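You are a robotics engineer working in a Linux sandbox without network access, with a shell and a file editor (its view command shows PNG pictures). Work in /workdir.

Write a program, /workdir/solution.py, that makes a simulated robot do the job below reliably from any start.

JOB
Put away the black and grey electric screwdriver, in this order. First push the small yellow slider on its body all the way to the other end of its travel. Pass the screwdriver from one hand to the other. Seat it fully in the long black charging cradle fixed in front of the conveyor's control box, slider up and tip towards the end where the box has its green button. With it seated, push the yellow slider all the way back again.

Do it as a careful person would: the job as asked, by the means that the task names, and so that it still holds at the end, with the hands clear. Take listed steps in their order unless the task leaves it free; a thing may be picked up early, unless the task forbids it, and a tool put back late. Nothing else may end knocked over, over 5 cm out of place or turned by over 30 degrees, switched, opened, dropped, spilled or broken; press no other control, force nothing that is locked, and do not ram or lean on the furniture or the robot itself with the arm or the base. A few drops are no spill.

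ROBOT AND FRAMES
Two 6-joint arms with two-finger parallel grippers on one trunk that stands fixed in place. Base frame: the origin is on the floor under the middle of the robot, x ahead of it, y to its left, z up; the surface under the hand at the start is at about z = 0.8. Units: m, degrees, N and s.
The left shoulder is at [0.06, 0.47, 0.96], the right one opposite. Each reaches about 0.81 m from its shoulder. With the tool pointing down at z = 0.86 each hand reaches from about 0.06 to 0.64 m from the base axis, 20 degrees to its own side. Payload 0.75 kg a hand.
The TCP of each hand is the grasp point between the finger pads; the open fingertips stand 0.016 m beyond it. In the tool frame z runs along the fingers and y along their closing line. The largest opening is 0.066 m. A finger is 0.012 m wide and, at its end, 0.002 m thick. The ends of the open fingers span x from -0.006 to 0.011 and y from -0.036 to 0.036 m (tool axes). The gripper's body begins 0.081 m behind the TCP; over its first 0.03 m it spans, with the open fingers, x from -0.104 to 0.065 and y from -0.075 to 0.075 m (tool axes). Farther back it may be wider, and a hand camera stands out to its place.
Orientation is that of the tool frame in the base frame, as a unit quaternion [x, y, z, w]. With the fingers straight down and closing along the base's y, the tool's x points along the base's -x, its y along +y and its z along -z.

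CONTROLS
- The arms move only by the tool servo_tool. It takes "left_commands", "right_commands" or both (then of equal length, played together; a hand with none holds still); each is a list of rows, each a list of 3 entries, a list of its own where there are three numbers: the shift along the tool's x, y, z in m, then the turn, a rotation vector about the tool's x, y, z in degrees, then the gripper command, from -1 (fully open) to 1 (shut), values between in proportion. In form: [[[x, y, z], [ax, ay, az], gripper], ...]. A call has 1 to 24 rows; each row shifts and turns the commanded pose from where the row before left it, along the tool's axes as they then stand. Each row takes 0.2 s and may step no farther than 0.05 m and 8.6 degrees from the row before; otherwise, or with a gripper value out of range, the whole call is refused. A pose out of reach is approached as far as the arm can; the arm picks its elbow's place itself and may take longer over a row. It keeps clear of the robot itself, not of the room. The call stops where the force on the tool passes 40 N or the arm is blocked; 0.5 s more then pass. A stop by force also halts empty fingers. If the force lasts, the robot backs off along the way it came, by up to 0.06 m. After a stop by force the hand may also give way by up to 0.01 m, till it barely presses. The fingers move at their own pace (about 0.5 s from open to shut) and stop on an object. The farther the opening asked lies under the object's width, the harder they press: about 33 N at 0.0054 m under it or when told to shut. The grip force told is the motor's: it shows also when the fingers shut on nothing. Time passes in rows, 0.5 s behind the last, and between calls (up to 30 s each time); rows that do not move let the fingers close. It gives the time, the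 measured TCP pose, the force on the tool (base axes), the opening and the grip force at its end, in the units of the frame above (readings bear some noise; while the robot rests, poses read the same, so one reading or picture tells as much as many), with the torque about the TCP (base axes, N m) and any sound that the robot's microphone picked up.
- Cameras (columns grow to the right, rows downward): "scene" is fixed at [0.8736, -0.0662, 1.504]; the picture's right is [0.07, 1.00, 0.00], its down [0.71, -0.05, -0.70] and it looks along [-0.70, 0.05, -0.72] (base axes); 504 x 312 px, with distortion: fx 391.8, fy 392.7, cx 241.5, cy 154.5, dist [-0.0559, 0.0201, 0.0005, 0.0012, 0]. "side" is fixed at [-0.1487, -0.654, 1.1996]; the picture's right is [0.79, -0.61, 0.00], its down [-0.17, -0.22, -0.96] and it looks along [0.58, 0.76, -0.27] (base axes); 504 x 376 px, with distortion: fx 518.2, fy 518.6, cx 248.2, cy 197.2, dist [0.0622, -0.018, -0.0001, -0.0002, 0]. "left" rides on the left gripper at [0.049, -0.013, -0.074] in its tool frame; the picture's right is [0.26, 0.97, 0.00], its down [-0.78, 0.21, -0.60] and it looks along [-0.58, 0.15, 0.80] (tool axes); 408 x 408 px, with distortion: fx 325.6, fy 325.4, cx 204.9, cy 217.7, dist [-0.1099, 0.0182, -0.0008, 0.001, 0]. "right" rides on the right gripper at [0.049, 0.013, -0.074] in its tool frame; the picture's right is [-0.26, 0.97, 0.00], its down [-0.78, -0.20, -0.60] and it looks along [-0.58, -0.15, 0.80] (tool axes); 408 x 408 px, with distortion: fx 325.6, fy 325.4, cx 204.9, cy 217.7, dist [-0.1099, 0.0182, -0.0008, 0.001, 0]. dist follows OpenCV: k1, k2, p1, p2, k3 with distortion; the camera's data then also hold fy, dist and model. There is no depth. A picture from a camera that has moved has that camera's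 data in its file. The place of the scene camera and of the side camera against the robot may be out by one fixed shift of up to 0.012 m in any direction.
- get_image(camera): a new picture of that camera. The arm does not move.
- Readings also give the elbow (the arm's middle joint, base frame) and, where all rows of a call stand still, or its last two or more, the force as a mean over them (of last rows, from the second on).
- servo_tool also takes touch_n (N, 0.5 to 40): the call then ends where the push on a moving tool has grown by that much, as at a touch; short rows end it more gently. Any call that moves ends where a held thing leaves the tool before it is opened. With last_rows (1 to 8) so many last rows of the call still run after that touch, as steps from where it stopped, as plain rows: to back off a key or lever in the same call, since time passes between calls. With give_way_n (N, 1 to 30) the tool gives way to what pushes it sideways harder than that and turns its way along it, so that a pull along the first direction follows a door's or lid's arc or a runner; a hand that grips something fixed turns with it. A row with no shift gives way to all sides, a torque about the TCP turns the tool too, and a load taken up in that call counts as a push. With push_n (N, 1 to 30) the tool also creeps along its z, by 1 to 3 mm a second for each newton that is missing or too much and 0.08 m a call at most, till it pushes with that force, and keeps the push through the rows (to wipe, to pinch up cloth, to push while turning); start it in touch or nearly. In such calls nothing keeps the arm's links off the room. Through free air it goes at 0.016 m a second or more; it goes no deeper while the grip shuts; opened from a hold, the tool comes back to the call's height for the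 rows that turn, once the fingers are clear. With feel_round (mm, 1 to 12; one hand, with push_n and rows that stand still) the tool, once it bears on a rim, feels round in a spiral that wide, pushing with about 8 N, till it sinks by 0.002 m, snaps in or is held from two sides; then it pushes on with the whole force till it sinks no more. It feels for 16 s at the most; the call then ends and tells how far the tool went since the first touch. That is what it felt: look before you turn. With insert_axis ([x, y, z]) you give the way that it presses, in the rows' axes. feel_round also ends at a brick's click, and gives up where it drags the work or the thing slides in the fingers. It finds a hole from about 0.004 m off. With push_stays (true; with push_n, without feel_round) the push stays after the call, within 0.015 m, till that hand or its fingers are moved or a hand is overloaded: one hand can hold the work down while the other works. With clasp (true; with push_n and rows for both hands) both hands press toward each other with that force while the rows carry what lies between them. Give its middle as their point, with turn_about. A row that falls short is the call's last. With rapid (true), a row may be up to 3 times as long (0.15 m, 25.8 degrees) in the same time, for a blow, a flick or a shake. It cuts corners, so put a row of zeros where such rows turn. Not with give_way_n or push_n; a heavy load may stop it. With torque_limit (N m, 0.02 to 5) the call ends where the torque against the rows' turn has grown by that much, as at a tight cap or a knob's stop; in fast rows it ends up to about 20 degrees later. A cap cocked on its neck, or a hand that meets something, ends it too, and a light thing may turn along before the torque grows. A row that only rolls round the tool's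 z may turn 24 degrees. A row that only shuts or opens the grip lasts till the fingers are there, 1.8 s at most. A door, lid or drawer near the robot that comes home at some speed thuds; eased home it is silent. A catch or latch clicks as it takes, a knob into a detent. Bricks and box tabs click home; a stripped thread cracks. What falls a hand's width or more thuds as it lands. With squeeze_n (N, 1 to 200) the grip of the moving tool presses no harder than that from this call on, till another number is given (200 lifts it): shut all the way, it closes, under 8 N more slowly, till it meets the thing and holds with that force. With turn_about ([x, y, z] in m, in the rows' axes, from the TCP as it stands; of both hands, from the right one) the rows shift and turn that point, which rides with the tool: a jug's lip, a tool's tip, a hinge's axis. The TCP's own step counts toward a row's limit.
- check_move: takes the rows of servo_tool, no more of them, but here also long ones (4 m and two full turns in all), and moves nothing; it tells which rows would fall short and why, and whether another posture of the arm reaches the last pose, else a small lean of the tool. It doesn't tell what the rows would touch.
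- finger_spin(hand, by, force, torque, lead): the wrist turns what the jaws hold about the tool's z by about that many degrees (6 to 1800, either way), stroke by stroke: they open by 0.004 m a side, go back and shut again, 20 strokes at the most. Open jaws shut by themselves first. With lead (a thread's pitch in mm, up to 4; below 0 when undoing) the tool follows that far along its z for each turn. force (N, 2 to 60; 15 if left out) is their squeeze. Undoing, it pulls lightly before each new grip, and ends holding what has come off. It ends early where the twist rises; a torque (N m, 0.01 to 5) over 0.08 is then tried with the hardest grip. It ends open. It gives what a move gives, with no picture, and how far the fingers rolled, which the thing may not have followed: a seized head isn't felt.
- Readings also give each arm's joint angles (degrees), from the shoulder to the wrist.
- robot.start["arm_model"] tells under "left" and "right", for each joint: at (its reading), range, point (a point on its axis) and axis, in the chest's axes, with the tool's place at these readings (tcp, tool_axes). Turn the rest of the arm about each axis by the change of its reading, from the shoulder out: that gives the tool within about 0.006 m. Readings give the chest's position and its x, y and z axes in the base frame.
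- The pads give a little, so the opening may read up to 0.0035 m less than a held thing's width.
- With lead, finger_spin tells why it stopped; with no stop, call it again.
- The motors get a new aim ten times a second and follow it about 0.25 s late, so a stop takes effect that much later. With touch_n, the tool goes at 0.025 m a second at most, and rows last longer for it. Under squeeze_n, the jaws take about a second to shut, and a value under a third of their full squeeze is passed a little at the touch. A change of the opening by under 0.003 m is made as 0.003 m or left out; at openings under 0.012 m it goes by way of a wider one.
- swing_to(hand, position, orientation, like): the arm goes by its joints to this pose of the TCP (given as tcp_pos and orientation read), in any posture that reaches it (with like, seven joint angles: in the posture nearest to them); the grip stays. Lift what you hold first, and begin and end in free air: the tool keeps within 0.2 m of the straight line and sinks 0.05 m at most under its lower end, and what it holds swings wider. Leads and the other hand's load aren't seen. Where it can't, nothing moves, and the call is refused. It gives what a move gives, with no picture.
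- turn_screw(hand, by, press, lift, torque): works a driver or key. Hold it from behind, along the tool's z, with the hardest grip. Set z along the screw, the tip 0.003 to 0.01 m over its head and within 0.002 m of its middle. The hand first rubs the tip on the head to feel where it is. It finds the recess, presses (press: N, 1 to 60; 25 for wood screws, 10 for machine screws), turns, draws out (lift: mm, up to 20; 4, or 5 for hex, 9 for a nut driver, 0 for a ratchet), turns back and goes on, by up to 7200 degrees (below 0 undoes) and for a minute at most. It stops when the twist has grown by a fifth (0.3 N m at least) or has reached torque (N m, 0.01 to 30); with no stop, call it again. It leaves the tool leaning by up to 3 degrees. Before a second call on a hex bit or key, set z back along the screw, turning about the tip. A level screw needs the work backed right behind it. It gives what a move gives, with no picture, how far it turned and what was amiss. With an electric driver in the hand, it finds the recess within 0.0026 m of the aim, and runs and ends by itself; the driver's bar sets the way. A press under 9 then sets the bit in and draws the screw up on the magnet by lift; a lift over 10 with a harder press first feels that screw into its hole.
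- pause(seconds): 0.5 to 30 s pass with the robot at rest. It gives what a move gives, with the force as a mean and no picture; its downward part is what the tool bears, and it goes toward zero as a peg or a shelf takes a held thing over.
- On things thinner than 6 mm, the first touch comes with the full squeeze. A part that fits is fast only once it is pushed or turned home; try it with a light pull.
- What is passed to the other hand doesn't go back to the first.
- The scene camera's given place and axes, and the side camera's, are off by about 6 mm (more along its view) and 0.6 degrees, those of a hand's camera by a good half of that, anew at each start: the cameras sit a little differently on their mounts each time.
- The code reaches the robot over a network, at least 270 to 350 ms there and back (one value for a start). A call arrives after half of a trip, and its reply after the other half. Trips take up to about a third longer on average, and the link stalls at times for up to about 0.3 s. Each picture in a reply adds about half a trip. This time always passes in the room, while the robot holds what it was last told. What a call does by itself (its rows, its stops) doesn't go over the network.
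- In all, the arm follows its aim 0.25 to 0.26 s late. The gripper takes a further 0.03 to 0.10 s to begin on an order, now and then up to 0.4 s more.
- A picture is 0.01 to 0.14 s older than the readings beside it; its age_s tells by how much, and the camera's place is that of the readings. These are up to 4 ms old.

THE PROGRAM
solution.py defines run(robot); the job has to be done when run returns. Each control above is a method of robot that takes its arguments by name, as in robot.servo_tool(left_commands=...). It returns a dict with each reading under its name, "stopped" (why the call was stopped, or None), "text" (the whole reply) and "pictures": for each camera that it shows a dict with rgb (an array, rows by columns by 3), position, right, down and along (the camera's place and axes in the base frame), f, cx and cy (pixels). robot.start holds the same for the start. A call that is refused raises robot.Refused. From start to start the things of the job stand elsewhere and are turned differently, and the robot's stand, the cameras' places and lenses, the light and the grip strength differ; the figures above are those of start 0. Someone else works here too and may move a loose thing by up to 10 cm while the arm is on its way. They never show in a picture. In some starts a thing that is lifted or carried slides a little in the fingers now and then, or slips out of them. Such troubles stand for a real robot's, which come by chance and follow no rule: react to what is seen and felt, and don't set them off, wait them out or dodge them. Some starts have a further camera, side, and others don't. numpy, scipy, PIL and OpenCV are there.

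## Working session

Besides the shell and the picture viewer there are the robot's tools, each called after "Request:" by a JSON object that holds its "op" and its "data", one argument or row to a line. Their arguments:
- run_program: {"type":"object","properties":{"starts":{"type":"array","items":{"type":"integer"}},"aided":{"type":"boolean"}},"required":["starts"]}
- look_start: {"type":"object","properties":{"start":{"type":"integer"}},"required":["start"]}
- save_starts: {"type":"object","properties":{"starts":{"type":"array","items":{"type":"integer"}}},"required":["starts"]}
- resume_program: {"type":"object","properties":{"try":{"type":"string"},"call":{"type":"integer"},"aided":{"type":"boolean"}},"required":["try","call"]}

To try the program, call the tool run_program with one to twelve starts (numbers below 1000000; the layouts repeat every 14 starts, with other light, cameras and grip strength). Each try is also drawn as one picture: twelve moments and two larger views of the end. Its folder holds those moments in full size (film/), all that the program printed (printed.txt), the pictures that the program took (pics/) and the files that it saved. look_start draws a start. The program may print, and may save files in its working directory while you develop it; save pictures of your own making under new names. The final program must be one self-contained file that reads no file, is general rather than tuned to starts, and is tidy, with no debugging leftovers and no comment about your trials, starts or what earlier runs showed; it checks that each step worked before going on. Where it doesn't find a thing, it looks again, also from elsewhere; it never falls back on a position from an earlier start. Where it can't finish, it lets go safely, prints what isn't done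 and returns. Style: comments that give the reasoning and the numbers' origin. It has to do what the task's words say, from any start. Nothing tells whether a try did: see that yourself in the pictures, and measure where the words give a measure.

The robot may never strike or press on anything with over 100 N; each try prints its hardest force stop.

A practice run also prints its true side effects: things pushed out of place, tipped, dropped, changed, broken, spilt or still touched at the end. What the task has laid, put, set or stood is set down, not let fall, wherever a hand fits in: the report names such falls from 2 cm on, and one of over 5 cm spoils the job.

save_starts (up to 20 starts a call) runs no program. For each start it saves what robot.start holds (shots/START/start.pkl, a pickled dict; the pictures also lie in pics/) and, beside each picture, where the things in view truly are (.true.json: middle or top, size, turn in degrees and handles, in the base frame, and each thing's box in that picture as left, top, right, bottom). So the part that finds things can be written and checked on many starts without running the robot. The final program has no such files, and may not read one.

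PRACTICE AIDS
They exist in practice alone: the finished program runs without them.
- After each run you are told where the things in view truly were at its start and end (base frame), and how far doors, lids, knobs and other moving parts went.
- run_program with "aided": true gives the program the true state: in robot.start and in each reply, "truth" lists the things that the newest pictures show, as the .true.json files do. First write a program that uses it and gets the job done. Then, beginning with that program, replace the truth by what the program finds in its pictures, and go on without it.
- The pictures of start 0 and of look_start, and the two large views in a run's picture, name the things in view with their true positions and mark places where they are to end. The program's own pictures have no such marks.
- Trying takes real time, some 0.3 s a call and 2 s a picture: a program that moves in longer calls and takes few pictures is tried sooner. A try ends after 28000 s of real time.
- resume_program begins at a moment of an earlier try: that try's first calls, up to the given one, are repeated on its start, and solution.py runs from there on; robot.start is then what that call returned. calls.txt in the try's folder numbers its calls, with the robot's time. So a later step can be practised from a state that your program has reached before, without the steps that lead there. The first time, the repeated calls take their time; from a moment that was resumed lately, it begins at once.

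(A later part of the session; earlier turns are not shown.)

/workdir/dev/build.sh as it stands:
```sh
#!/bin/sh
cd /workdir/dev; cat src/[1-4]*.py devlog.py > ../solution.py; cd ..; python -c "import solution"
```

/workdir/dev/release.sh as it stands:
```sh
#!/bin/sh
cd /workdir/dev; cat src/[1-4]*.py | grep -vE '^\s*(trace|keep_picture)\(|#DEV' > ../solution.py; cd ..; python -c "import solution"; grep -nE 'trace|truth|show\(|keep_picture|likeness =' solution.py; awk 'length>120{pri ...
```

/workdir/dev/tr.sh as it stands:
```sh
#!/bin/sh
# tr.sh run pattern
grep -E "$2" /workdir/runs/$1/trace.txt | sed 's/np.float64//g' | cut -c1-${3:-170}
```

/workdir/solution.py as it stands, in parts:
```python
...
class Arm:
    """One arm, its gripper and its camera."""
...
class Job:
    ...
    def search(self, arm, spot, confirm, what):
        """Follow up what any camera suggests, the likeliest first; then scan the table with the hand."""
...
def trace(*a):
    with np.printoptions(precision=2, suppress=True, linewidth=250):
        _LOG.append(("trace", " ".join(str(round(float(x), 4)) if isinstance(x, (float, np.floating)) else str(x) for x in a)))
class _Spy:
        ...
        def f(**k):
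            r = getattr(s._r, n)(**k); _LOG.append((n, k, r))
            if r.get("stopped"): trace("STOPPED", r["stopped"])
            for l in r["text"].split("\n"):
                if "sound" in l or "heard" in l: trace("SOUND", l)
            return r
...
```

```bash
cd /workdir/dev; grep -h ' slid ' ../runs/0{12,14,15,17,20,21}_*/trace.txt | python -c "
import sys,re,numpy as np
A=np.array([[float(x) for x in re.search(r'\[(.*)\]',l)[1].split()] for l in sys.stdin]);np.set_printoptions(precision=1,suppress=True);print(len(A));print(A[np.abs(A).max(1)>2.5])"; grep -c ' slid ' ../runs/020_*/trace.txt | head -2;  ./tr.sh 017_start30 'play left|see|TROUBLE|width' 200 | awk '$1>=43 && $1<=49'; ./tr.sh 020_start44 'see|TROUBLE|width|slid' 200 | sed -n 6,22p; ./release.sh; sed -n '/^# -* the arms/,/^class Arm/p;/^# -* the job/,/^def attitude/p' ../solution.py
```

```text
102
[[-0.1 -1.2 -5.4  0.1  5.9 -1.3]
 [ 1.9 -0.1  0.1 -3.9 -2.4  0.2]
 [ 1.9 -0.2  0.1 -2.  -3.6  0.4]]
../runs/020_start34/trace.txt:3
../runs/020_start35/trace.txt:3
43 width 0.037
44 see left OK 0.63 66 slider 0.0286 (362.1 301.4 819.5 h105.6 s-0.6 r0.3) tip [ 17.19   0.01 -11.94] | TRUE [0.363, 0.305, 0.819] y-74.0 t0 s0.0089
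45 play left 4 dq [ 0.   -4.76 -1.09 -5.97  4.06  7.3 ] short [-0.09 -0.61  0.06] mm [2.31 0.21 3.36] [-0.6, -1.8, -15.1] 134
47 play left 25 dq [ 37.81  26.63 -45.09 -15.87   3.61  39.96] short [ 0.12 -0.22 -0.14] mm [-3.15 -3.79  3.97] [-10.8, 15.1, 0.2] 89
48 play left 2 dq [ 0.12 -0.22 -0.14  1.64  0.35 -1.19] short [ 0.04 -0.21  0.28] mm [0.16 0.41 0.57] [3.0, -2.6, -10.4] 89
49 see left FAIL 0.18 28 slider None (356.0 -3.8 834.1 h101.0 s-6.7 r0.4) tip [19.85 -6.42  1.69] | TRUE [0.359, -0.001, 0.844] y-89.0 t15 s0.009
49 TROUBLE the screwdriver does not sit as it did in the left hand | TRUE [0.359, -0.001, 0.844] y-89.0 t15 s0.009
42 see left OK 1.0 126 slider 0.0268 (361.6 305.3 818.6 h105.9 s0.4 r0.3) tip [11.9  -1.97 48.88] | TRUE [0.362, 0.305, 0.819] y-73.0 t0 s0.009
44 see left OK 0.99 134 slider 0.0267 (361.7 304.5 819.1 h105.9 s-0.4 r-0.1) tip [11.01 -1.09 25.17] | TRUE [0.362, 0.305, 0.819] y-73.0 t0 s0.009
46 width 0.0373
47 see left OK 0.75 90 slider 0.0264 (362.6 302.6 818.9 h105.4 s-0.9 r0.1) tip [14.1   0.17 -9.12] | TRUE [0.363, 0.305, 0.819] y-74.0 t0 s0.009
52 see left OK 0.64 83 slider 0.027 (360.1 1.3 843.8 h91.3 s0.4 r-0.4) tip [13.57  0.16 -9.54] | TRUE [0.359, -0.001, 0.845] y-88.0 t0 s0.009
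52 slid [ 0.53  0.1   0.44 -0.38  0.06 -0.1 ] 0.0373
55 see right OK 0.94 129 slider None (353.1 3.2 847.8 h94.0 s1.6 r-0.5) tip [-76.01  -6.68  29.46] | TRUE [0.36, -0.003, 0.851] y-88.0 t0 s0.009
57 see right OK 0.91 155 slider None (350.8 2.8 848.8 h94.5 s1.4 r-0.5) tip [-64.2   -2.59  -9.66] | TRUE [0.36, -0.003, 0.852] y-88.0 t0 s0.009
59 see right OK 0.87 201 slider None (353.8 3.6 848.5 h94.2 s0.9 r-0.5) tip [-20.75   1.21  -8.05] | TRUE [0.361, -0.003, 0.853] y-88.0 t0 s0.009
60 width 0.037
61 see right OK 0.84 154 slider None (352.4 3.1 848.7 h94.0 s1.4 r-0.5) tip [-20.3   -1.68  -7.33] | TRUE [0.359, -0.004, 0.854] y-88.0 t0 s0.009
65 see right OK 0.92 170 slider None (350.4 3.1 843.7 h94.2 s0.7 r-0.1) tip [-20.3   -1.68  -7.3 ] | TRUE [0.357, -0.004, 0.849] y-88.0 t1 s0.009
65 slid [ 0.02  0.01 -0.07 -0.11  0.11  0.01] 0.037
68 see right OK 0.93 169 slider None (433.1 -97.7 860.5 h91.6 s0.5 r0.2) tip [-20.29  -1.66  -7.52] | TRUE [0.439, -0.104, 0.866] y-91.0 t0 s0.009
68 slid [-0.05 -0.02  0.31 -0.08 -0.26 -0.02] 0.037
75 see right OK 0.99 75 slider 0.0281 (513.7 -94.7 818.1 h91.7 s0.2 r0.0) tip [12.83 10.23 50.99] | TRUE [0.519, -0.102, 0.831] y-90.0 t0 s0.009
78 see right OK 0.97 69 slider 0.0279 (516.7 -98.2 817.2 h90.1 s-1.3 r-0.1) tip [17.85  3.53 80.77] | TRUE [0.519, -0.102, 0.831] y-90.0 t0 s0.009
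 1348  8333 65804 solution.py
# ---------------------------------------------------------------- the arms

JOINTS = [0, 1, 3, 4, 5, 6]     # of the seven angles read, the third stands for no real joint


def trail(joints, way):
    """Degrees by which each joint trails its aim while it moves the given way.

    Measured on the arms as aim less reading. It is the gears' friction, which at the
    shoulder grows with the arm's weight on it, that is with the sine of its angle.
    """
    out = np.sin(np.radians(joints[1]))
    return np.where(way > 0, [0.12, 0.62, 0.2 + 0.4 * out, 0.12, 0.2, 0.15],
                    [-0.12, -1.0 - 1.5 * out, -0.55 + 0.4 * out, -0.12, -0.3, -0.15])


def within_friction(joints, lead):
    """As much of an aim's lead as friction alone can hold back."""
    return np.clip(lead, trail(joints, -1), trail(joints, 1))


class Arm:
# ---------------------------------------------------------------- the job

MIDDLE = np.array([0.36, 0.0, TABLE + RADIUS])  # free table, where both arms work with a bent elbow
LIFT = 0.027        # carrying height: enough for the arm's sag, while a slip is only a short fall
NARROW = 0.05       # an opening that frees the 38 mm body yet misses the box, 46 mm from the cradle's axis
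ATTEMPTS = 20       # each slip, or thing moved at the last moment, costs one


def attitude(station, height, lean=0, roll=0, spin=0, point=FINGERTIP * X):
```

```bash
cd /workdir/dev; cat > exp6.txt <<'E'

_send = Arm.send
_S = {"done": False}
def send(self, rows):
    import inspect
    names = [f.function for f in inspect.stack()[1:6]]
    if "plan" not in _S:
        T = {t["name"]: t for t in self.robot.start["truth"]}
        _S["plan"] = PLAN[int(T["electric screwdriver"]["yaw"])]
    hand, chain, part = _S["plan"]
    if not _S["done"] and self.name == hand and self.load is not None and names[2:2 + len(chain)] == chain:
        _S["done"] = True
        k = max(1, int(part * (len(rows) - 3)))
        rows = [list(r) for r in rows] + [[[0, 0, 0], [0, 0, 0], 1.0]] * 5
        for i in (k, k + 1): rows[i] = [rows[i][0], rows[i][1], -0.3]
        print("FAKE SLIP", names[2:], k, len(rows)); trace("FAKE")
    _send(self, rows)
Arm.send = send
PLAN = {10: ("left", ["carry"], 0.5), -39: ("right", ["carry"], 0.5), -55: ("right", ["seat"], 0.5), -82: ("right", ["seat"], 0.2), -68: ("right", ["seat"], 1), -102: ("right", ["carry"], 1)}
E
./build.sh; cat exp6.txt >> ../solution.py
```

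```text
(no output)
```

Request:
{"op": "run_program", "data": {
  "starts": [0,3,9,10,13,12],
  "aided": true
}}

```text
start 0: the program ran to its end; ended at 228 s after 114 calls; force stops 0; side effects: none; picture: runs/022_start0/film.png
truly, at the start (base frame, m): screwdriver direction slider middle [0.316, 0.063, 0.841], slid to 0.0 (shut 0.0, open 0.009); electric screwdriver middle [0.353, 0.069, 0.819], turned 10.0 degrees; charging cradle top [0.517, -0.15, 0.812], turned -90.0 degrees; screwdriver chuck middle [0.255, 0.052, 0.819], slid to -0.0 (shut 0.0, open 0.003); screwdriver bit middle [0.23, 0.048, 0.819], turned to -0.0 degrees (shut 0.0, open 360.0); green start button middle [0.588, -0.148, 0.866], slid to -0.0 (shut 0.0, open 0.004); red stop button middle [0.588, -0.195, 0.866], slid to -0.0 (shut 0.0, open 0.004); belt direction switch middle [0.588, -0.247, 0.87], turned to 45.0 degrees (shut -45.0, open 45.0); belt speed dial middle [0.588, -0.302, 0.87], turned to 0.0 degrees (shut -135.0, open 135.0); steel screw dish middle [0.605, 0.136, 0.809], turned -90.0 degrees; main switch middle [0.642, -0.29, 0.87], turned to 90.0 degrees (shut 0.0, open 90.0); emergency stop button middle [0.615, -0.363, 0.884], slid to 0.0 (shut 0.0, open 0.006)
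truly, at the end (base frame, m): screwdriver direction slider middle [0.517, -0.113, 0.853], slid to 0.0 (shut 0.0, open 0.009); electric screwdriver middle [0.517, -0.15, 0.831], turned -90.0 degrees; charging cradle top [0.517, -0.15, 0.812], turned -90.0 degrees; belt speed dial middle [0.588, -0.302, 0.87], turned to 0.0 degrees (shut -135.0, open 135.0); emergency stop button middle [0.615, -0.363, 0.884], slid to 0.0 (shut 0.0, open 0.006); belt direction switch middle [0.588, -0.247, 0.87], turned to 45.0 degrees (shut -45.0, open 45.0); red stop button middle [0.588, -0.195, 0.866], slid to -0.0 (shut 0.0, open 0.004); lid middle [0.628, -0.51, 0.943], turned -90.0 degrees; main switch middle [0.642, -0.29, 0.87], turned to 90.0 degrees (shut 0.0, open 90.0); contact block slider middle [0.536, -0.61, 0.845], slid to 0.045 (shut 0.0, open 0.045); green start button middle [0.588, -0.148, 0.866], slid to -0.0 (shut 0.0, open 0.004); detergent bottle middle [0.628, -0.51, 0.874], turned -90.0 degrees; yellow code scanner middle [0.535, 0.61, 0.813], turned -90.0 degrees; screwdriver chuck middle [0.517, -0.051, 0.831], slid to -0.0 (shut 0.0, open 0.003); steel screw dish middle [0.605, 0.136, 0.809], turned -90.0 degrees; black test lead middle [0.539, -0.694, 0.866]
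truly, parts that move: screwdriver direction slider slides from 0 (shut) to 9 (open) mm: 0 at the start, 0 to 9 on the way, 0 at the end; screwdriver chuck slides from 0 (shut) to 3 (open) mm: -0 at the start, -0 to -0 on the way, -0 at the end; screwdriver bit turns from 0 (shut) to 360 (open) degrees: -0 at the start, -0 to -0 on the way, 0 at the end; green start button slides from 0 (shut) to 4 (open) mm: -0 at the start, -0 to -0 on the way, -0 at the end; red stop button slides from 0 (shut) to 4 (open) mm: -0 at the start, -0 to -0 on the way, -0 at the end; belt direction switch turns from -45 (shut) to 45 (open) degrees: 45 at the start, 45 to 45 on the way, 45 at the end; belt speed dial turns from -135 (shut) to 135 (open) degrees: 0 at the start, 0 to 0 on the way, 0 at the end; main switch turns from 0 (shut) to 90 (open) degrees: 90 at the start, 90 to 90 on the way, 90 at the end
FAKE SLIP ['carry', 'hand_over', 'work'] 21 50
Starting over from where things are: the screwdriver slipped out of the left hand
Done.

start 3: the program ran to its end; ended at 230 s after 117 calls; force stops 0; side effects: none; picture: runs/022_start3/film.png
truly, at the start (base frame, m): screwdriver direction slider middle [0.326, 0.14, 0.841], slid to 0.0 (shut 0.0, open 0.009); electric screwdriver middle [0.354, 0.117, 0.819], turned -39.0 degrees; charging cradle top [0.517, -0.1, 0.812], turned -90.0 degrees; screwdriver chuck middle [0.277, 0.179, 0.819], slid to -0.0 (shut 0.0, open 0.003); green start button middle [0.588, -0.098, 0.866], slid to -0.0 (shut 0.0, open 0.004); screwdriver bit middle [0.257, 0.195, 0.819], turned to 0.0 degrees (shut 0.0, open 360.0); red stop button middle [0.588, -0.145, 0.866], slid to -0.0 (shut 0.0, open 0.004); belt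 direction switch middle [0.588, -0.197, 0.87], turned to 45.0 degrees (shut -45.0, open 45.0); pan head screw middle [0.594, 0.201, 0.807], turned -62.0 degrees; pan head screw middle [0.603, 0.214, 0.807], turned 9.0 degrees; steel screw dish middle [0.605, 0.193, 0.809], turned -90.0 degrees; pan head screw middle [0.616, 0.201, 0.807], turned -68.0 degrees; belt speed dial middle [0.588, -0.252, 0.87], turned to 0.0 degrees (shut -135.0, open 135.0); main switch middle [0.642, -0.24, 0.87], turned to 90.0 degrees (shut 0.0, open 90.0); emergency stop button middle [0.615, -0.313, 0.884], slid to 0.0 (shut 0.0, open 0.006); small white edge block middle [0.761, 0.277, 0.809], turned -90.0 degrees
truly, at the end (base frame, m): screwdriver direction slider middle [0.518, -0.064, 0.853], slid to 0.0 (shut 0.0, open 0.009); electric screwdriver middle [0.518, -0.101, 0.831], turned -90.0 degrees; charging cradle top [0.517, -0.1, 0.812], turned -90.0 degrees; belt speed dial middle [0.588, -0.252, 0.87], turned to 0.0 degrees (shut -135.0, open 135.0); emergency stop button middle [0.615, -0.313, 0.884], slid to 0.0 (shut 0.0, open 0.006); contact block slider middle [0.536, -0.56, 0.845], slid to 0.045 (shut 0.0, open 0.045); lid middle [0.628, -0.46, 0.943], turned -90.0 degrees; belt direction switch middle [0.588, -0.197, 0.87], turned to 45.0 degrees (shut -45.0, open 45.0); detergent bottle middle [0.628, -0.46, 0.874], turned -90.0 degrees; red stop button middle [0.588, -0.145, 0.866], slid to -0.0 (shut 0.0, open 0.004); main switch middle [0.642, -0.24, 0.87], turned to 90.0 degrees (shut 0.0, open 90.0); black test lead middle [0.539, -0.644, 0.866]; steel screw dish middle [0.605, 0.193, 0.809], turned -90.0 degrees; green start button middle [0.588, -0.098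, 0.866], slid to -0.0 (shut 0.0, open 0.004); yellow code scanner middle [0.535, 0.66, 0.813], turned -90.0 degrees; scan button middle [0.535, 0.672, 0.826], slid to -0.0 (shut 0.0, open 0.002)
truly, parts that move: screwdriver direction slider slides from 0 (shut) to 9 (open) mm: 0 at the start, 0 to 9 on the way, 0 at the end; screwdriver chuck slides from 0 (shut) to 3 (open) mm: -0 at the start, -0 to -0 on the way, -0 at the end; green start button slides from 0 (shut) to 4 (open) mm: -0 at the start, -0 to -0 on the way, -0 at the end; screwdriver bit turns from 0 (shut) to 360 (open) degrees: 0 at the start, 0 to 0 on the way, 0 at the end; red stop button slides from 0 (shut) to 4 (open) mm: -0 at the start, -0 to -0 on the way, -0 at the end; belt direction switch turns from -45 (shut) to 45 (open) degrees: 45 at the start, 45 to 45 on the way, 45 at the end; belt speed dial turns from -135 (shut) to 135 (open) degrees: 0 at the start, 0 to 0 on the way, 0 at the end; main switch turns from 0 (shut) to 90 (open) degrees: 90 at the start, 90 to 90 on the way, 90 at the end
FAKE SLIP ['carry', 'seat', 'work'] 5 19
Starting over from where things are: the screwdriver slipped out of the right hand
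Done.

start 9: the program ran to its end; ended at 233 s after 117 calls; force stops 0; side effects: none; picture: runs/022_start9/film.png
truly, at the start (base frame, m): screwdriver direction slider middle [0.303, -0.02, 0.841], slid to 0.0 (shut 0.0, open 0.009); electric screwdriver middle [0.324, -0.05, 0.819], turned -55.0 degrees; charging cradle top [0.517, -0.15, 0.812], turned -90.0 degrees; screwdriver bit middle [0.252, 0.052, 0.819], turned to 0.0 degrees (shut 0.0, open 360.0); screwdriver chuck middle [0.267, 0.031, 0.819], slid to -0.0 (shut 0.0, open 0.003); belt direction switch middle [0.588, -0.247, 0.87], turned to 45.0 degrees (shut -45.0, open 45.0); belt speed dial middle [0.588, -0.302, 0.87], turned to 0.0 degrees (shut -135.0, open 135.0); red stop button middle [0.588, -0.195, 0.866], slid to -0.0 (shut 0.0, open 0.004); emergency stop button middle [0.615, -0.363, 0.884], slid to 0.0 (shut 0.0, open 0.006); green start button middle [0.588, -0.148, 0.866], slid to -0.0 (shut 0.0, open 0.004); main switch middle [0.642, -0.29, 0.87], turned to 90.0 degrees (shut 0.0, open 90.0); lid middle [0.628, -0.51, 0.943], turned -90.0 degrees; steel screw dish middle [0.605, 0.024, 0.809], turned -90.0 degrees; detergent bottle middle [0.628, -0.51, 0.874], turned -90.0 degrees; contact block slider middle [0.536, -0.61, 0.845], slid to 0.045 (shut 0.0, open 0.045)
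truly, at the end (base frame, m): screwdriver direction slider middle [0.516, -0.114, 0.853], slid to 0.0 (shut 0.0, open 0.009); electric screwdriver middle [0.516, -0.151, 0.831], turned -90.0 degrees; charging cradle top [0.517, -0.15, 0.812], turned -90.0 degrees; belt speed dial middle [0.588, -0.302, 0.87], turned to 0.0 degrees (shut -135.0, open 135.0); emergency stop button middle [0.615, -0.363, 0.884], slid to 0.0 (shut 0.0, open 0.006); belt direction switch middle [0.588, -0.247, 0.87], turned to 45.0 degrees (shut -45.0, open 45.0); red stop button middle [0.588, -0.195, 0.866], slid to -0.0 (shut 0.0, open 0.004); lid middle [0.628, -0.51, 0.943], turned -90.0 degrees; main switch middle [0.642, -0.29, 0.87], turned to 90.0 degrees (shut 0.0, open 90.0); contact block slider middle [0.536, -0.61, 0.845], slid to 0.045 (shut 0.0, open 0.045); green start button middle [0.588, -0.148, 0.866], slid to -0.0 (shut 0.0, open 0.004); detergent bottle middle [0.628, -0.51, 0.874], turned -90.0 degrees; yellow code scanner middle [0.535, 0.61, 0.813], turned -90.0 degrees; scan button middle [0.535, 0.622, 0.826], slid to -0.0 (shut 0.0, open 0.002); screwdriver chuck middle [0.515, -0.052, 0.831], slid to -0.0 (shut 0.0, open 0.003); black test lead middle [0.539, -0.694, 0.866]
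truly, parts that move: screwdriver direction slider slides from 0 (shut) to 9 (open) mm: 0 at the start, 0 to 9 on the way, 0 at the end; screwdriver bit turns from 0 (shut) to 360 (open) degrees: 0 at the start, 0 to 0 on the way, 0 at the end; screwdriver chuck slides from 0 (shut) to 3 (open) mm: -0 at the start, -0 to -0 on the way, -0 at the end; belt direction switch turns from -45 (shut) to 45 (open) degrees: 45 at the start, 45 to 45 on the way, 45 at the end; belt speed dial turns from -135 (shut) to 135 (open) degrees: 0 at the start, 0 to 0 on the way, 0 at the end; red stop button slides from 0 (shut) to 4 (open) mm: -0 at the start, -0 to -0 on the way, -0 at the end; emergency stop button slides from 0 (shut) to 6 (open) mm: 0 at the start, 0 to 0 on the way, 0 at the end; green start button slides from 0 (shut) to 4 (open) mm: -0 at the start, -0 to -0 on the way, -0 at the end
FAKE SLIP ['seat', 'work', 'run'] 4 17
Starting over from where things are: the screwdriver does not lie in its seat
Done.

start 10: the program ran to its end; ended at 233 s after 120 calls; force stops 0; side effects: none; picture: runs/022_start10/film.png
truly, at the start (base frame, m): screwdriver direction slider middle [0.334, -0.016, 0.841], slid to 0.0 (shut 0.0, open 0.009); electric screwdriver middle [0.339, -0.053, 0.819], turned -82.0 degrees; charging cradle top [0.517, -0.1, 0.812], turned -90.0 degrees; screwdriver bit middle [0.321, 0.07, 0.819], turned to -0.0 degrees (shut 0.0, open 360.0); screwdriver chuck middle [0.325, 0.045, 0.819], slid to -0.0 (shut 0.0, open 0.003); pan head screw middle [0.516, 0.055, 0.807], turned 9.0 degrees; steel screw dish middle [0.518, 0.035, 0.809], turned -90.0 degrees; belt direction switch middle [0.588, -0.197, 0.87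], turned to 45.0 degrees (shut -45.0, open 45.0); red stop button middle [0.588, -0.145, 0.866], slid to -0.0 (shut 0.0, open 0.004); green start button middle [0.588, -0.098, 0.866], slid to -0.0 (shut 0.0, open 0.004); belt speed dial middle [0.588, -0.252, 0.87], turned to 0.0 degrees (shut -135.0, open 135.0); emergency stop button middle [0.615, -0.313, 0.884], slid to 0.0 (shut 0.0, open 0.006); main switch middle [0.642, -0.24, 0.87], turned to 90.0 degrees (shut 0.0, open 90.0)
truly, at the end (base frame, m): screwdriver direction slider middle [0.518, -0.064, 0.853], slid to 0.0001 (shut 0.0, open 0.009); electric screwdriver middle [0.518, -0.101, 0.831], turned -90.0 degrees; charging cradle top [0.517, -0.1, 0.812], turned -90.0 degrees; belt speed dial middle [0.588, -0.252, 0.87], turned to 0.0 degrees (shut -135.0, open 135.0); emergency stop button middle [0.615, -0.313, 0.884], slid to 0.0 (shut 0.0, open 0.006); contact block slider middle [0.536, -0.56, 0.845], slid to 0.045 (shut 0.0, open 0.045); lid middle [0.628, -0.46, 0.943], turned -90.0 degrees; belt direction switch middle [0.588, -0.197, 0.87], turned to 45.0 degrees (shut -45.0, open 45.0); detergent bottle middle [0.628, -0.46, 0.874], turned -90.0 degrees; red stop button middle [0.588, -0.145, 0.866], slid to -0.0 (shut 0.0, open 0.004); main switch middle [0.642, -0.24, 0.87], turned to 90.0 degrees (shut 0.0, open 90.0); black test lead middle [0.539, -0.644, 0.866]; green start button middle [0.588, -0.098, 0.866], slid to -0.0 (shut 0.0, open 0.004); yellow code scanner middle [0.535, 0.66, 0.813], turned -90.0 degrees; scan button middle [0.535, 0.672, 0.826], slid to -0.0 (shut 0.0, open 0.002); screwdriver bit middle [0.518, 0.023, 0.831], turned to 0.0 degrees (shut 0.0, open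 360.0)
truly, parts that move: screwdriver direction slider slides from 0 (shut) to 9 (open) mm: 0 at the start, 0 to 9 on the way, 0.1 at the end; screwdriver bit turns from 0 (shut) to 360 (open) degrees: -0 at the start, -0 to -0 on the way, 0 at the end; screwdriver chuck slides from 0 (shut) to 3 (open) mm: -0 at the start, -0 to -0 on the way, -0 at the end; belt direction switch turns from -45 (shut) to 45 (open) degrees: 45 at the start, 45 to 45 on the way, 45 at the end; red stop button slides from 0 (shut) to 4 (open) mm: -0 at the start, -0 to -0 on the way, -0 at the end; green start button slides from 0 (shut) to 4 (open) mm: -0 at the start, -0 to -0 on the way, -0 at the end; belt speed dial turns from -135 (shut) to 135 (open) degrees: 0 at the start, 0 to 0 on the way, 0 at the end; emergency stop button slides from 0 (shut) to 6 (open) mm: 0 at the start, 0 to 0 on the way, 0 at the end
FAKE SLIP ['seat', 'work', 'run'] 1 17
Starting over from where things are: the screwdriver does not lie in its seat
Done.

start 13: the program ran to its end; ended at 188 s after 90 calls; force stops 0; side effects: none; picture: runs/022_start13/film.png
truly, at the start (base frame, m): screwdriver direction slider middle [0.416, 0.013, 0.841], slid to 0.0 (shut 0.0, open 0.009); electric screwdriver middle [0.43, -0.021, 0.819], turned -68.0 degrees; charging cradle top [0.567, -0.15, 0.812], turned -90.0 degrees; screwdriver bit middle [0.383, 0.094, 0.819], turned to 0.0 degrees (shut 0.0, open 360.0); screwdriver chuck middle [0.392, 0.07, 0.819], slid to -0.0 (shut 0.0, open 0.003); red stop button middle [0.638, -0.195, 0.866], slid to -0.0 (shut 0.0, open 0.004); belt direction switch middle [0.638, -0.247, 0.87], turned to 45.0 degrees (shut -45.0,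 open 45.0); green start button middle [0.638, -0.148, 0.866], slid to -0.0 (shut 0.0, open 0.004); belt speed dial middle [0.638, -0.302, 0.87], turned to 0.0 degrees (shut -135.0, open 135.0); emergency stop button middle [0.665, -0.363, 0.884], slid to 0.0 (shut 0.0, open 0.006); main switch middle [0.692, -0.29, 0.87], turned to 90.0 degrees (shut 0.0, open 90.0); steel screw dish middle [0.655, -0.05, 0.809], turned -90.0 degrees
truly, at the end (base frame, m): screwdriver direction slider middle [0.567, -0.114, 0.853], slid to 0.0 (shut 0.0, open 0.009); electric screwdriver middle [0.567, -0.151, 0.831], turned -90.0 degrees; charging cradle top [0.567, -0.15, 0.812], turned -90.0 degrees; belt speed dial middle [0.638, -0.302, 0.87], turned to 0.0 degrees (shut -135.0, open 135.0); belt direction switch middle [0.638, -0.247, 0.87], turned to 45.0 degrees (shut -45.0, open 45.0); emergency stop button middle [0.665, -0.363, 0.884], slid to 0.0 (shut 0.0, open 0.006); red stop button middle [0.638, -0.195, 0.866], slid to -0.0 (shut 0.0, open 0.004); lid middle [0.678, -0.51, 0.943], turned -90.0 degrees; contact block slider middle [0.586, -0.61, 0.845], slid to 0.045 (shut 0.0, open 0.045); green start button middle [0.638, -0.148, 0.866], slid to -0.0 (shut 0.0, open 0.004); main switch middle [0.692, -0.29, 0.87], turned to 90.0 degrees (shut 0.0, open 90.0); yellow code scanner middle [0.585, 0.61, 0.813], turned -90.0 degrees; scan button middle [0.585, 0.622, 0.826], slid to -0.0 (shut 0.0, open 0.002); detergent bottle middle [0.678, -0.51, 0.874], turned -90.0 degrees; screwdriver chuck middle [0.567, -0.052, 0.831], slid to -0.0 (shut 0.0, open 0.003)
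truly, parts that move: screwdriver direction slider slides from 0 (shut) to 9 (open) mm: 0 at the start, 0 to 9 on the way, 0 at the end; screwdriver bit turns from 0 (shut) to 360 (open) degrees: 0 at the start, 0 to 0 on the way, 0 at the end; screwdriver chuck slides from 0 (shut) to 3 (open) mm: -0 at the start, -0 to -0 on the way, -0 at the end; red stop button slides from 0 (shut) to 4 (open) mm: -0 at the start, -0 to -0 on the way, -0 at the end; belt direction switch turns from -45 (shut) to 45 (open) degrees: 45 at the start, 45 to 45 on the way, 45 at the end; green start button slides from 0 (shut) to 4 (open) mm: -0 at the start, -0 to -0 on the way, -0 at the end; belt speed dial turns from -135 (shut) to 135 (open) degrees: 0 at the start, 0 to 0 on the way, 0 at the end; emergency stop button slides from 0 (shut) to 6 (open) mm: 0 at the start, 0 to 0 on the way, 0 at the end
FAKE SLIP ['seat', 'work', 'run'] 9 17
Done.

start 12: the program ran to its end; ended at 220 s after 115 calls; force stops 0; side effects: none; picture: runs/022_start12/film.png
truly, at the start (base frame, m): screwdriver direction slider middle [0.375, 0.064, 0.841], slid to 0.0 (shut 0.0, open 0.009); electric screwdriver middle [0.368, 0.028, 0.819], turned -102.0 degrees; charging cradle top [0.517, -0.05, 0.812], turned -90.0 degrees; screwdriver bit middle [0.394, 0.15, 0.819], turned to 0.0 degrees (shut 0.0, open 360.0); screwdriver chuck middle [0.389, 0.125, 0.819], slid to -0.0 (shut 0.0, open 0.003); belt direction switch middle [0.588, -0.147, 0.87], turned to 45.0 degrees (shut -45.0, open 45.0); red stop button middle [0.588, -0.095, 0.866], slid to -0.0 (shut 0.0, open 0.004); green start button middle [0.588, -0.048, 0.866], slid to -0.0 (shut 0.0, open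 0.004); belt speed dial middle [0.588, -0.202, 0.87], turned to 0.0 degrees (shut -135.0, open 135.0); pan head screw middle [0.494, 0.081, 0.807], turned 137.0 degrees; pan head screw middle [0.497, 0.093, 0.807], turned -62.0 degrees; pan head screw middle [0.508, 0.092, 0.807], turned 155.0 degrees; steel screw dish middle [0.508, 0.085, 0.809], turned -90.0 degrees; pan head screw middle [0.518, 0.081, 0.807], turned 142.0 degrees; pan head screw middle [0.529, 0.08, 0.807], turned 111.0 degrees; emergency stop button middle [0.615, -0.263, 0.884], slid to 0.0 (shut 0.0, open 0.006)
truly, at the end (base frame, m): screwdriver direction slider middle [0.518, -0.017, 0.853], slid to 0.0 (shut 0.0, open 0.009); electric screwdriver middle [0.518, -0.054, 0.831], turned -90.0 degrees; charging cradle top [0.517, -0.05, 0.812], turned -90.0 degrees; contact block slider middle [0.536, -0.51, 0.845], slid to 0.045 (shut 0.0, open 0.045); lid middle [0.628, -0.41, 0.943], turned -90.0 degrees; emergency stop button middle [0.615, -0.263, 0.884], slid to 0.0 (shut 0.0, open 0.006); belt speed dial middle [0.588, -0.202, 0.87], turned to 0.0 degrees (shut -135.0, open 135.0); detergent bottle middle [0.628, -0.41, 0.874], turned -90.0 degrees; black test lead middle [0.539, -0.594, 0.866]; belt direction switch middle [0.588, -0.147, 0.87], turned to 45.0 degrees (shut -45.0, open 45.0); pan head screw middle [0.497, 0.093, 0.807], turned -62.0 degrees; pan head screw middle [0.508, 0.092, 0.807], turned 155.0 degrees; pan head screw middle [0.494, 0.081, 0.807], turned 137.0 degrees; steel screw dish middle [0.508, 0.085, 0.809], turned -90.0 degrees; test supply switch middle [0.48, -0.695, 0.884], turned to -45.0 degrees (shut -45.0, open 45.0); screwdriver bit middle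 [0.518, 0.071, 0.831], turned to -0.0 degrees (shut 0.0, open 360.0)
truly, parts that move: screwdriver direction slider slides from 0 (shut) to 9 (open) mm: 0 at the start, 0 to 9 on the way, 0 at the end; screwdriver bit turns from 0 (shut) to 360 (open) degrees: 0 at the start, 0 to 0 on the way, -0 at the end; screwdriver chuck slides from 0 (shut) to 3 (open) mm: -0 at the start, -0 to -0 on the way, -0 at the end; belt direction switch turns from -45 (shut) to 45 (open) degrees: 45 at the start, 45 to 45 on the way, 45 at the end; red stop button slides from 0 (shut) to 4 (open) mm: -0 at the start, -0 to -0 on the way, -0 at the end; green start button slides from 0 (shut) to 4 (open) mm: -0 at the start, -0 to -0 on the way, -0 at the end; belt speed dial turns from -135 (shut) to 135 (open) degrees: 0 at the start, 0 to 0 on the way, 0 at the end; emergency stop button slides from 0 (shut) to 6 (open) mm: 0 at the start, 0 to 0 on the way, 0 at the end
FAKE SLIP ['carry', 'seat', 'work'] 8 16
Starting over from where things are: the screwdriver slipped out of the right hand
Done.
```

```bash
cd /workdir/dev && cat release.sh && ./release.sh && wc -l /workdir/solution.py && sed -n 1,330p /workdir/solution.py
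```

```text
#!/bin/sh
cd /workdir/dev; cat src/[1-4]*.py | grep -vE '^\s*(trace|keep_picture)\(|#DEV' > ../solution.py; cd ..; python -c "import solution"; grep -nE 'trace|truth|show\(|keep_picture|likeness =' solution.py; awk 'length>120{print FILENAME": "FNR" long"}' solution.py; wc solution.py
 1348  8333 65804 solution.py
1348 /workdir/solution.py
"""Put the electric screwdriver away in its charging cradle.

The left hand pushes the slider over, picks the screwdriver up and passes it to the right hand,
which seats it and pushes the slider back.

The arms are soft and their readings are off by millimetres and degrees, so each step is aimed with
the camera of the hand that does it: a model of the thing is fitted to the picture's edges, which
places it against that hand's own fingers. The same fit checks each step afterwards. Whatever goes
wrong raises Trouble; the hands then set the screwdriver down, look for it anew and go on from there.

Poses are 4 x 4 matrices, lengths are in m, and angles in degrees unless they belong to a rotation vector.
"""
from functools import partial
from itertools import product

import cv2
import numpy as np
from scipy.ndimage import gaussian_filter1d
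from scipy.spatial.transform import Rotation

X, Y, Z = np.eye(3)
TABLE = 0.8

# The screwdriver, as triangulated from hand-camera pictures. Its frame lies in the middle of the body,
# with x towards the tip and z through the slider. Along x come the black handle, the grey housing
# from the seam to its shoulder, and the metal nose.
RADIUS = 0.019
REAR, SEAM, SHOULDER, NOSE = -0.092, 0.006, 0.064, 0.092
SLIDER_FRONT, TRAVEL = 0.037, 0.009
SLIDER_REAR = SLIDER_FRONT - TRAVEL
SLIDER_HALF, SLIDER_TOP = 0.0047, 0.0243

# The gripper, from the robot's description.
OPEN = 0.066
WRIST = 0.2                                 # from the TCP back to the wrist joint
FINGERTIP = np.array([0.003, 0.0, 0.016])   # between the ends of the fingers, in the tool frame


class Trouble(Exception):
    """A step could not be done."""


class Awkward(Trouble):
    """The screwdriver has to be laid differently before this step."""


def other_end(end):
    return SLIDER_REAR if end == SLIDER_FRONT else SLIDER_FRONT


# ---------------------------------------------------------------- geometry

def norm(v):
    return np.linalg.norm(v, axis=-1)


def unit(v):
    return v / np.maximum(np.linalg.norm(v, axis=-1, keepdims=True), 1e-12)


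def ramp(value, zero, one):
    """A soft threshold: 0 at `zero`, 1 at `one`."""
    return np.clip((value - zero) / (one - zero), 0, 1)


def frame(rotation, place):
    pose = np.eye(4)
    pose[:3, :3], pose[:3, 3] = rotation, place
    return pose


def shift(vector):
    return frame(np.eye(3), vector)


def turn(axis, degrees):
    return nudge(np.r_[0, 0, 0, np.radians(degrees) * axis])


def nudge(six):
    """The pose made of a shift (m) and a rotation vector (rad)."""
    return frame(cv2.Rodrigues(np.array(six[3:6], float))[0], six[:3])


def six_of(pose):
    """The shift and the rotation vector of a pose."""
    return np.r_[pose[:3, 3], Rotation.from_matrix(pose[:3, :3]).as_rotvec()]


def inv(pose):
    return frame(pose[:3, :3].T, -pose[:3, :3].T @ pose[:3, 3])


def at(pose, points):
    """Where points given in a pose's own frame lie."""
    return np.asarray(points) @ pose[:3, :3].T + pose[:3, 3]


def square(axes):
    """The rotation nearest to three rounded axes."""
    u, _, v = np.linalg.svd(np.column_stack(axes))
    return u @ v


def heading(vector):
    return np.degrees(np.arctan2(vector[1], vector[0]))


def wrap(degrees):
    return (degrees + 180) % 360 - 180


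def upright(pose):
    """The pose turned about its x axis until its z points as nearly up as it can."""
    across = unit(np.cross(Z, pose[:3, 0]))
    return frame(np.column_stack([pose[:3, 0], across, np.cross(pose[:3, 0], across)]), pose[:3, 3])


def roll_of(pose):
    return np.degrees(np.arctan2(pose[2, 1], pose[2, 2]))


def slope_of(pose):
    return np.degrees(np.arcsin(np.clip(pose[2, 0], -1, 1)))


def box(xs, ys, zs):
    """Every combination of the three lists: a box's corners, or a grid."""
    return np.array(list(product(xs, ys, zs)))


def rings(*stations):
    """Points round the x axis at each (x, radius)."""
    angle = np.linspace(0, 2 * np.pi, 48, endpoint=False)
    return np.vstack([np.column_stack([x + 0 * angle, r * np.sin(angle), r * np.cos(angle)]) for x, r in stations])


def jacobian(function, x):
    """A function's value and its slopes, by finite differences."""
    here = function(x)
    return here, np.column_stack([(function(x + step) - here) / 1e-6 for step in np.eye(len(x)) * 1e-6])


# ---------------------------------------------------------------- pictures

GREY, WARM, BLUE, DARK, HOUSING = range(5)      # the layers of a Picture


class Picture:
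    """A picture with its camera's model, and with colours scaled so that the bare table is about 1."""

    def __init__(self, data, gain=None):
        self.pose = frame(square([data["right"], data["down"], data["along"]]), data["position"])
        self.focal = np.array([data["f"], data.get("fy", data["f"])])
        self.centre = np.array([data["cx"], data["cy"]])
        self.dist = np.array(data.get("dist", np.zeros(5)), float)
        rgb = cv2.GaussianBlur(np.asarray(data["rgb"], np.float32), (0, 0), 0.7)
        self.free = np.ones(rgb.shape[:2], np.uint8)    # pixels that the fingers do not hide
        self.murky = np.zeros_like(self.free)           # pixels where black would lie on black
        self.gain = self.white_balance(rgb) if gain is None else gain
        self.rgb = rgb * self.gain
        r, g, b = cv2.split(self.rgb)
        grey = (r + g + b) / 3
        warm = cv2.GaussianBlur(r - b, (0, 0), 0.7)
        # The housing's grey is bluish, which tells it from shadows. Black parts are under 0.4 of the table.
        housing = ramp(-warm, 0.06, 0.12) * ramp(-warm / (grey + 0.02), 0.12, 0.22)
        dark = ramp(grey, 0.55, 0.38) * (1 - housing)
        self.layers = np.dstack([grey, warm, b - 0.3 * r, dark, housing]).astype(np.float32)

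    def white_balance(self, rgb):
        """Gains that undo the camera's brightness and cast, judged by the faintly beige table before the robot."""
        uv = self.project(at(inv(self.pose), box(np.arange(0.28, 0.5, 0.01), np.arange(-0.3, 0.5, 0.01), [TABLE])))
        colours = sample(rgb, uv[self.shows(uv)])
        if len(colours) < 30 or np.percentile(colours.mean(1), 85) < 110:       # that part is out of view or hidden
            colours = rgb[::8, ::8].reshape(-1, 3)
        light = colours[colours.mean(1) >= 0.85 * np.percentile(colours.mean(1), 90)]
        return (np.array([1.04, 1.0, 0.96]) / np.median(light, 0)).astype(np.float32)

    def project(self, points):
        """Pixels of points in the camera's frame. The distortion is capped far out, where it would fold back."""
        xy = points[..., :2] / np.maximum(points[..., 2:], 1e-3)
        x, y = xy[..., 0], xy[..., 1]
        k1, k2, p1, p2, k3 = self.dist
        r2 = np.minimum(x * x + y * y, 1.5)
        radial = 1 + r2 * (k1 + r2 * (k2 + r2 * k3))
        bent = np.stack([x * radial + 2 * p1 * x * y + p2 * (r2 + 2 * x * x),
                         y * radial + 2 * p2 * x * y + p1 * (r2 + 2 * y * y)], -1)
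        return bent * self.focal + self.centre

    def ray(self, uv):
        """A pixel's direction in the camera's frame."""
        xy = (np.asarray(uv, float) - self.centre) / self.focal
        return unit(np.r_[cv2.undistortPoints(xy.reshape(1, 1, 2), np.eye(3), self.dist).ravel(), 1])

    def on_level(self, uv, height):
        """The point at this height, in the base frame, that a pixel shows."""
        way = self.pose[:3, :3] @ self.ray(uv)
        return self.pose[:3, 3] + way * (height - self.pose[2, 3]) / min(way[2], -0.02)

    def shows(self, uv):
        """Which pixels lie in the picture and are not hidden."""
        size = np.array(self.free.shape[::-1])
        inside = ((uv > 3) & (uv < size - 4)).all(-1)
        cell = np.clip(np.rint(uv), 0, size - 1).astype(int)
        return inside & (self.free[cell[..., 1], cell[..., 0]] > 0)

    def cover(self, solids, margin):
        """A mask of convex solids given in the camera's frame, widened by `margin` pixels."""
        mask = np.zeros_like(self.free)
        for solid in solids:
            uv = self.project(outline(solid, np.eye(4), 0.03)[0])
            if len(uv) > 2:
                cv2.fillPoly(mask, [np.rint(np.clip(uv, -5000, 5000)).astype(np.int32)], 1)
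        return cv2.dilate(mask, cv2.getStructuringElement(cv2.MORPH_ELLIPSE, (2 * margin + 1,) * 2))


def sample(image, uv):
    """An image's values between its pixels."""
    u = np.clip(uv[..., 0], 0, image.shape[1] - 1.001)
    v = np.clip(uv[..., 1], 0, image.shape[0] - 1.001)
    col, row = u.astype(int), v.astype(int)
    u, v = (u - col, v - row) if image.ndim == 2 else ((u - col)[..., None], (v - row)[..., None])
    return ((image[row, col] * (1 - u) + image[row, col + 1] * u) * (1 - v)
            + (image[row + 1, col] * (1 - u) + image[row + 1, col + 1] * u) * v)


def blobs(mask, least):
    """The centre and the area of each patch of at least so many pixels."""
    _, _, stats, centres = cv2.connectedComponentsWithStats(mask.astype(np.uint8))
    return [(centre, stat[4]) for centre, stat in zip(centres[1:], stats[1:]) if stat[4] >= least]


def outline(solid, pose, step=0.012):
    """Points and tangents, in its own frame, along the outline of a convex solid at `pose` before a camera.

    They are `step` rad apart as the camera sees them: 0.012 is four pixels of a hand's camera.
    """
    seen = at(pose, solid)
    ahead = seen[:, 2] > 0.012
    if ahead.sum() < 3:
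        return np.zeros((0, 3)), np.zeros((0, 3))
    solid, seen = solid[ahead], seen[ahead]
    flat = (seen[:, :2] / seen[:, 2:]).astype(np.float32)
    hull = cv2.convexHull(flat, returnPoints=False)[:, 0]
    hull = np.r_[hull, hull[0]]
    length = np.r_[0, np.cumsum(norm(np.diff(flat[hull], axis=0).astype(float)))]
    marks = np.arange(0, length[-1] - 1e-9, step)
    side = np.searchsorted(length, marks, "right") - 1
    a, b = hull[side], hull[side + 1]
    part = (marks - length[side]) / (length[side + 1] - length[side])
    part = part / seen[b, 2] / (part / seen[b, 2] + (1 - part) / seen[a, 2])    # undoes the foreshortening
    return solid[a] + (solid[b] - solid[a]) * part[:, None], unit(solid[b] - solid[a])


def find_edges(picture, pose, points, tangents, cues, reach):
    """Match points on a model's edges with the picture's edges, up to `reach` pixels across them.

    `cues` lists (layer, weight) for the layers that rise outward over the edge. Gives the matched
    points, their pixels, the edges' normals there, and how many points were in view at all.
    """
    uv = picture.project(at(pose, points))
    normal = unit(picture.project(at(pose, points + 1e-4 * tangents)) - uv)[:, ::-1] * [1, -1]
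    steps = np.arange(-reach - 2, reach + 2.1, 0.5)
    line = uv[:, None] + normal[:, None] * steps[:, None]
    along = (normal[:, ::-1] * [1, -1])[:, None]
    values = sum(sample(picture.layers, line + k * along) for k in (-1.3, 0, 1.3)) / 3
    slope = 2 * gaussian_filter1d(values, 2, axis=1, order=1)
    rise = np.max([weight * slope[..., layer] for layer, weight in cues], 0)
    crest = (rise >= np.roll(rise, 1, 1)) & (rise >= np.roll(rise, -1, 1)) & picture.shows(line)
    best = (rise * crest * (1 - 0.3 * np.abs(steps) / reach))[:, 3:-3].argmax(1) + 3    # near ones are favoured
    before, peak, after = (rise[np.arange(len(uv)), best + k] for k in (-1, 0, 1))
    offset = steps[best] + 0.25 * (before - after) / np.minimum(before - 2 * peak + after, -1e-9)
    shown = picture.shows(uv)
    good = shown & (peak > 0.014) & (peak >= np.maximum(before, after))     # grain and soft shadows rise by less
    return points[good], (uv + normal * offset[:, None])[good], normal[good], shown.sum()


class Fit:
    """A model's pose before the camera, fitted to a picture with ever shorter reaches.

    `spread` is how far the guess may be off (m, rad) and `match` pairs the model with the picture.
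    `count` is how many edge points end within a pixel of the model, and `support` their share of those in view.
    """

    def __init__(self, picture, guess, spread, match, reaches):
        x = np.zeros(6)
        prior = np.diag(np.asarray(spread, float) ** -2)
        self.pose, self.support, self.count = guess, 0.0, 0
        for reach in reaches:
            groups = match(guess @ nudge(x), reach)
            points, found, normal = (np.vstack([group[k] for group in groups]) for k in range(3))
            if len(points) < 12:
                return

            def misses(six):
                return ((picture.project(at(guess @ nudge(six), points)) - found) * normal).sum(1)

            for _ in range(5):
                miss, slope = jacobian(misses, x)
                trust = 1 / (1 + (4 * miss / reach) ** 2) / max(1, reach / 4) ** 2     # false matches count little
                weight = slope.T @ (slope * trust[:, None])
                x -= np.linalg.solve(weight + prior, slope.T @ (trust * miss) + prior @ x)
        self.pose = guess @ nudge(x)
        self.count = int((np.abs(misses(x)) < 1.0).sum())
        self.support = self.count / sum(group[3] for group in groups)


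# ---------------------------------------------------------------- the fingers

# Their corners and edges are triangulated from the hands' own cameras, in the tool frame with y counted from the pad.

def finger_solids(width):
    corners = np.array([[-0.0015, -0.0003, 0.016], [0.008, -0.0003, 0.016], [0.008, 0.0022, 0.016],
                        [0.0205, 0.024, -0.04], [-0.0206, 0.024, -0.04], [-0.031, 0.0075, -0.07],
                        [0.0, 0.036, -0.07]])
    return [(corners + Y * width / 2) * [1, side, 1] for side in (-1, 1)]


def finger_edges(width):
    """Points and tangents on the end, the inner edge and the outer edge of both fingers."""
    edges = [([0.007, -0.00025, 0.016], [-0.0015, -0.00025, 0.016], 7),
             ([-0.0015, -0.00025, 0.016], [-0.01376, 0.003, -0.02], 14),
             ([0.01248, 0.00988, -0.004], [0.0081, 0.00213, 0.016], 12)]
    points, tangents = [], []
    for side in (-1, 1):
        for start, end, count in edges:
            start, end = (np.array([start, end]) + Y * width / 2) * [1, side, 1]
            points += [start + (end - start) * part for part in np.linspace(0.15, 0.85, count)]
            tangents += [unit(start - end) * side] * count
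    return np.array(points), np.array(tangents)
```

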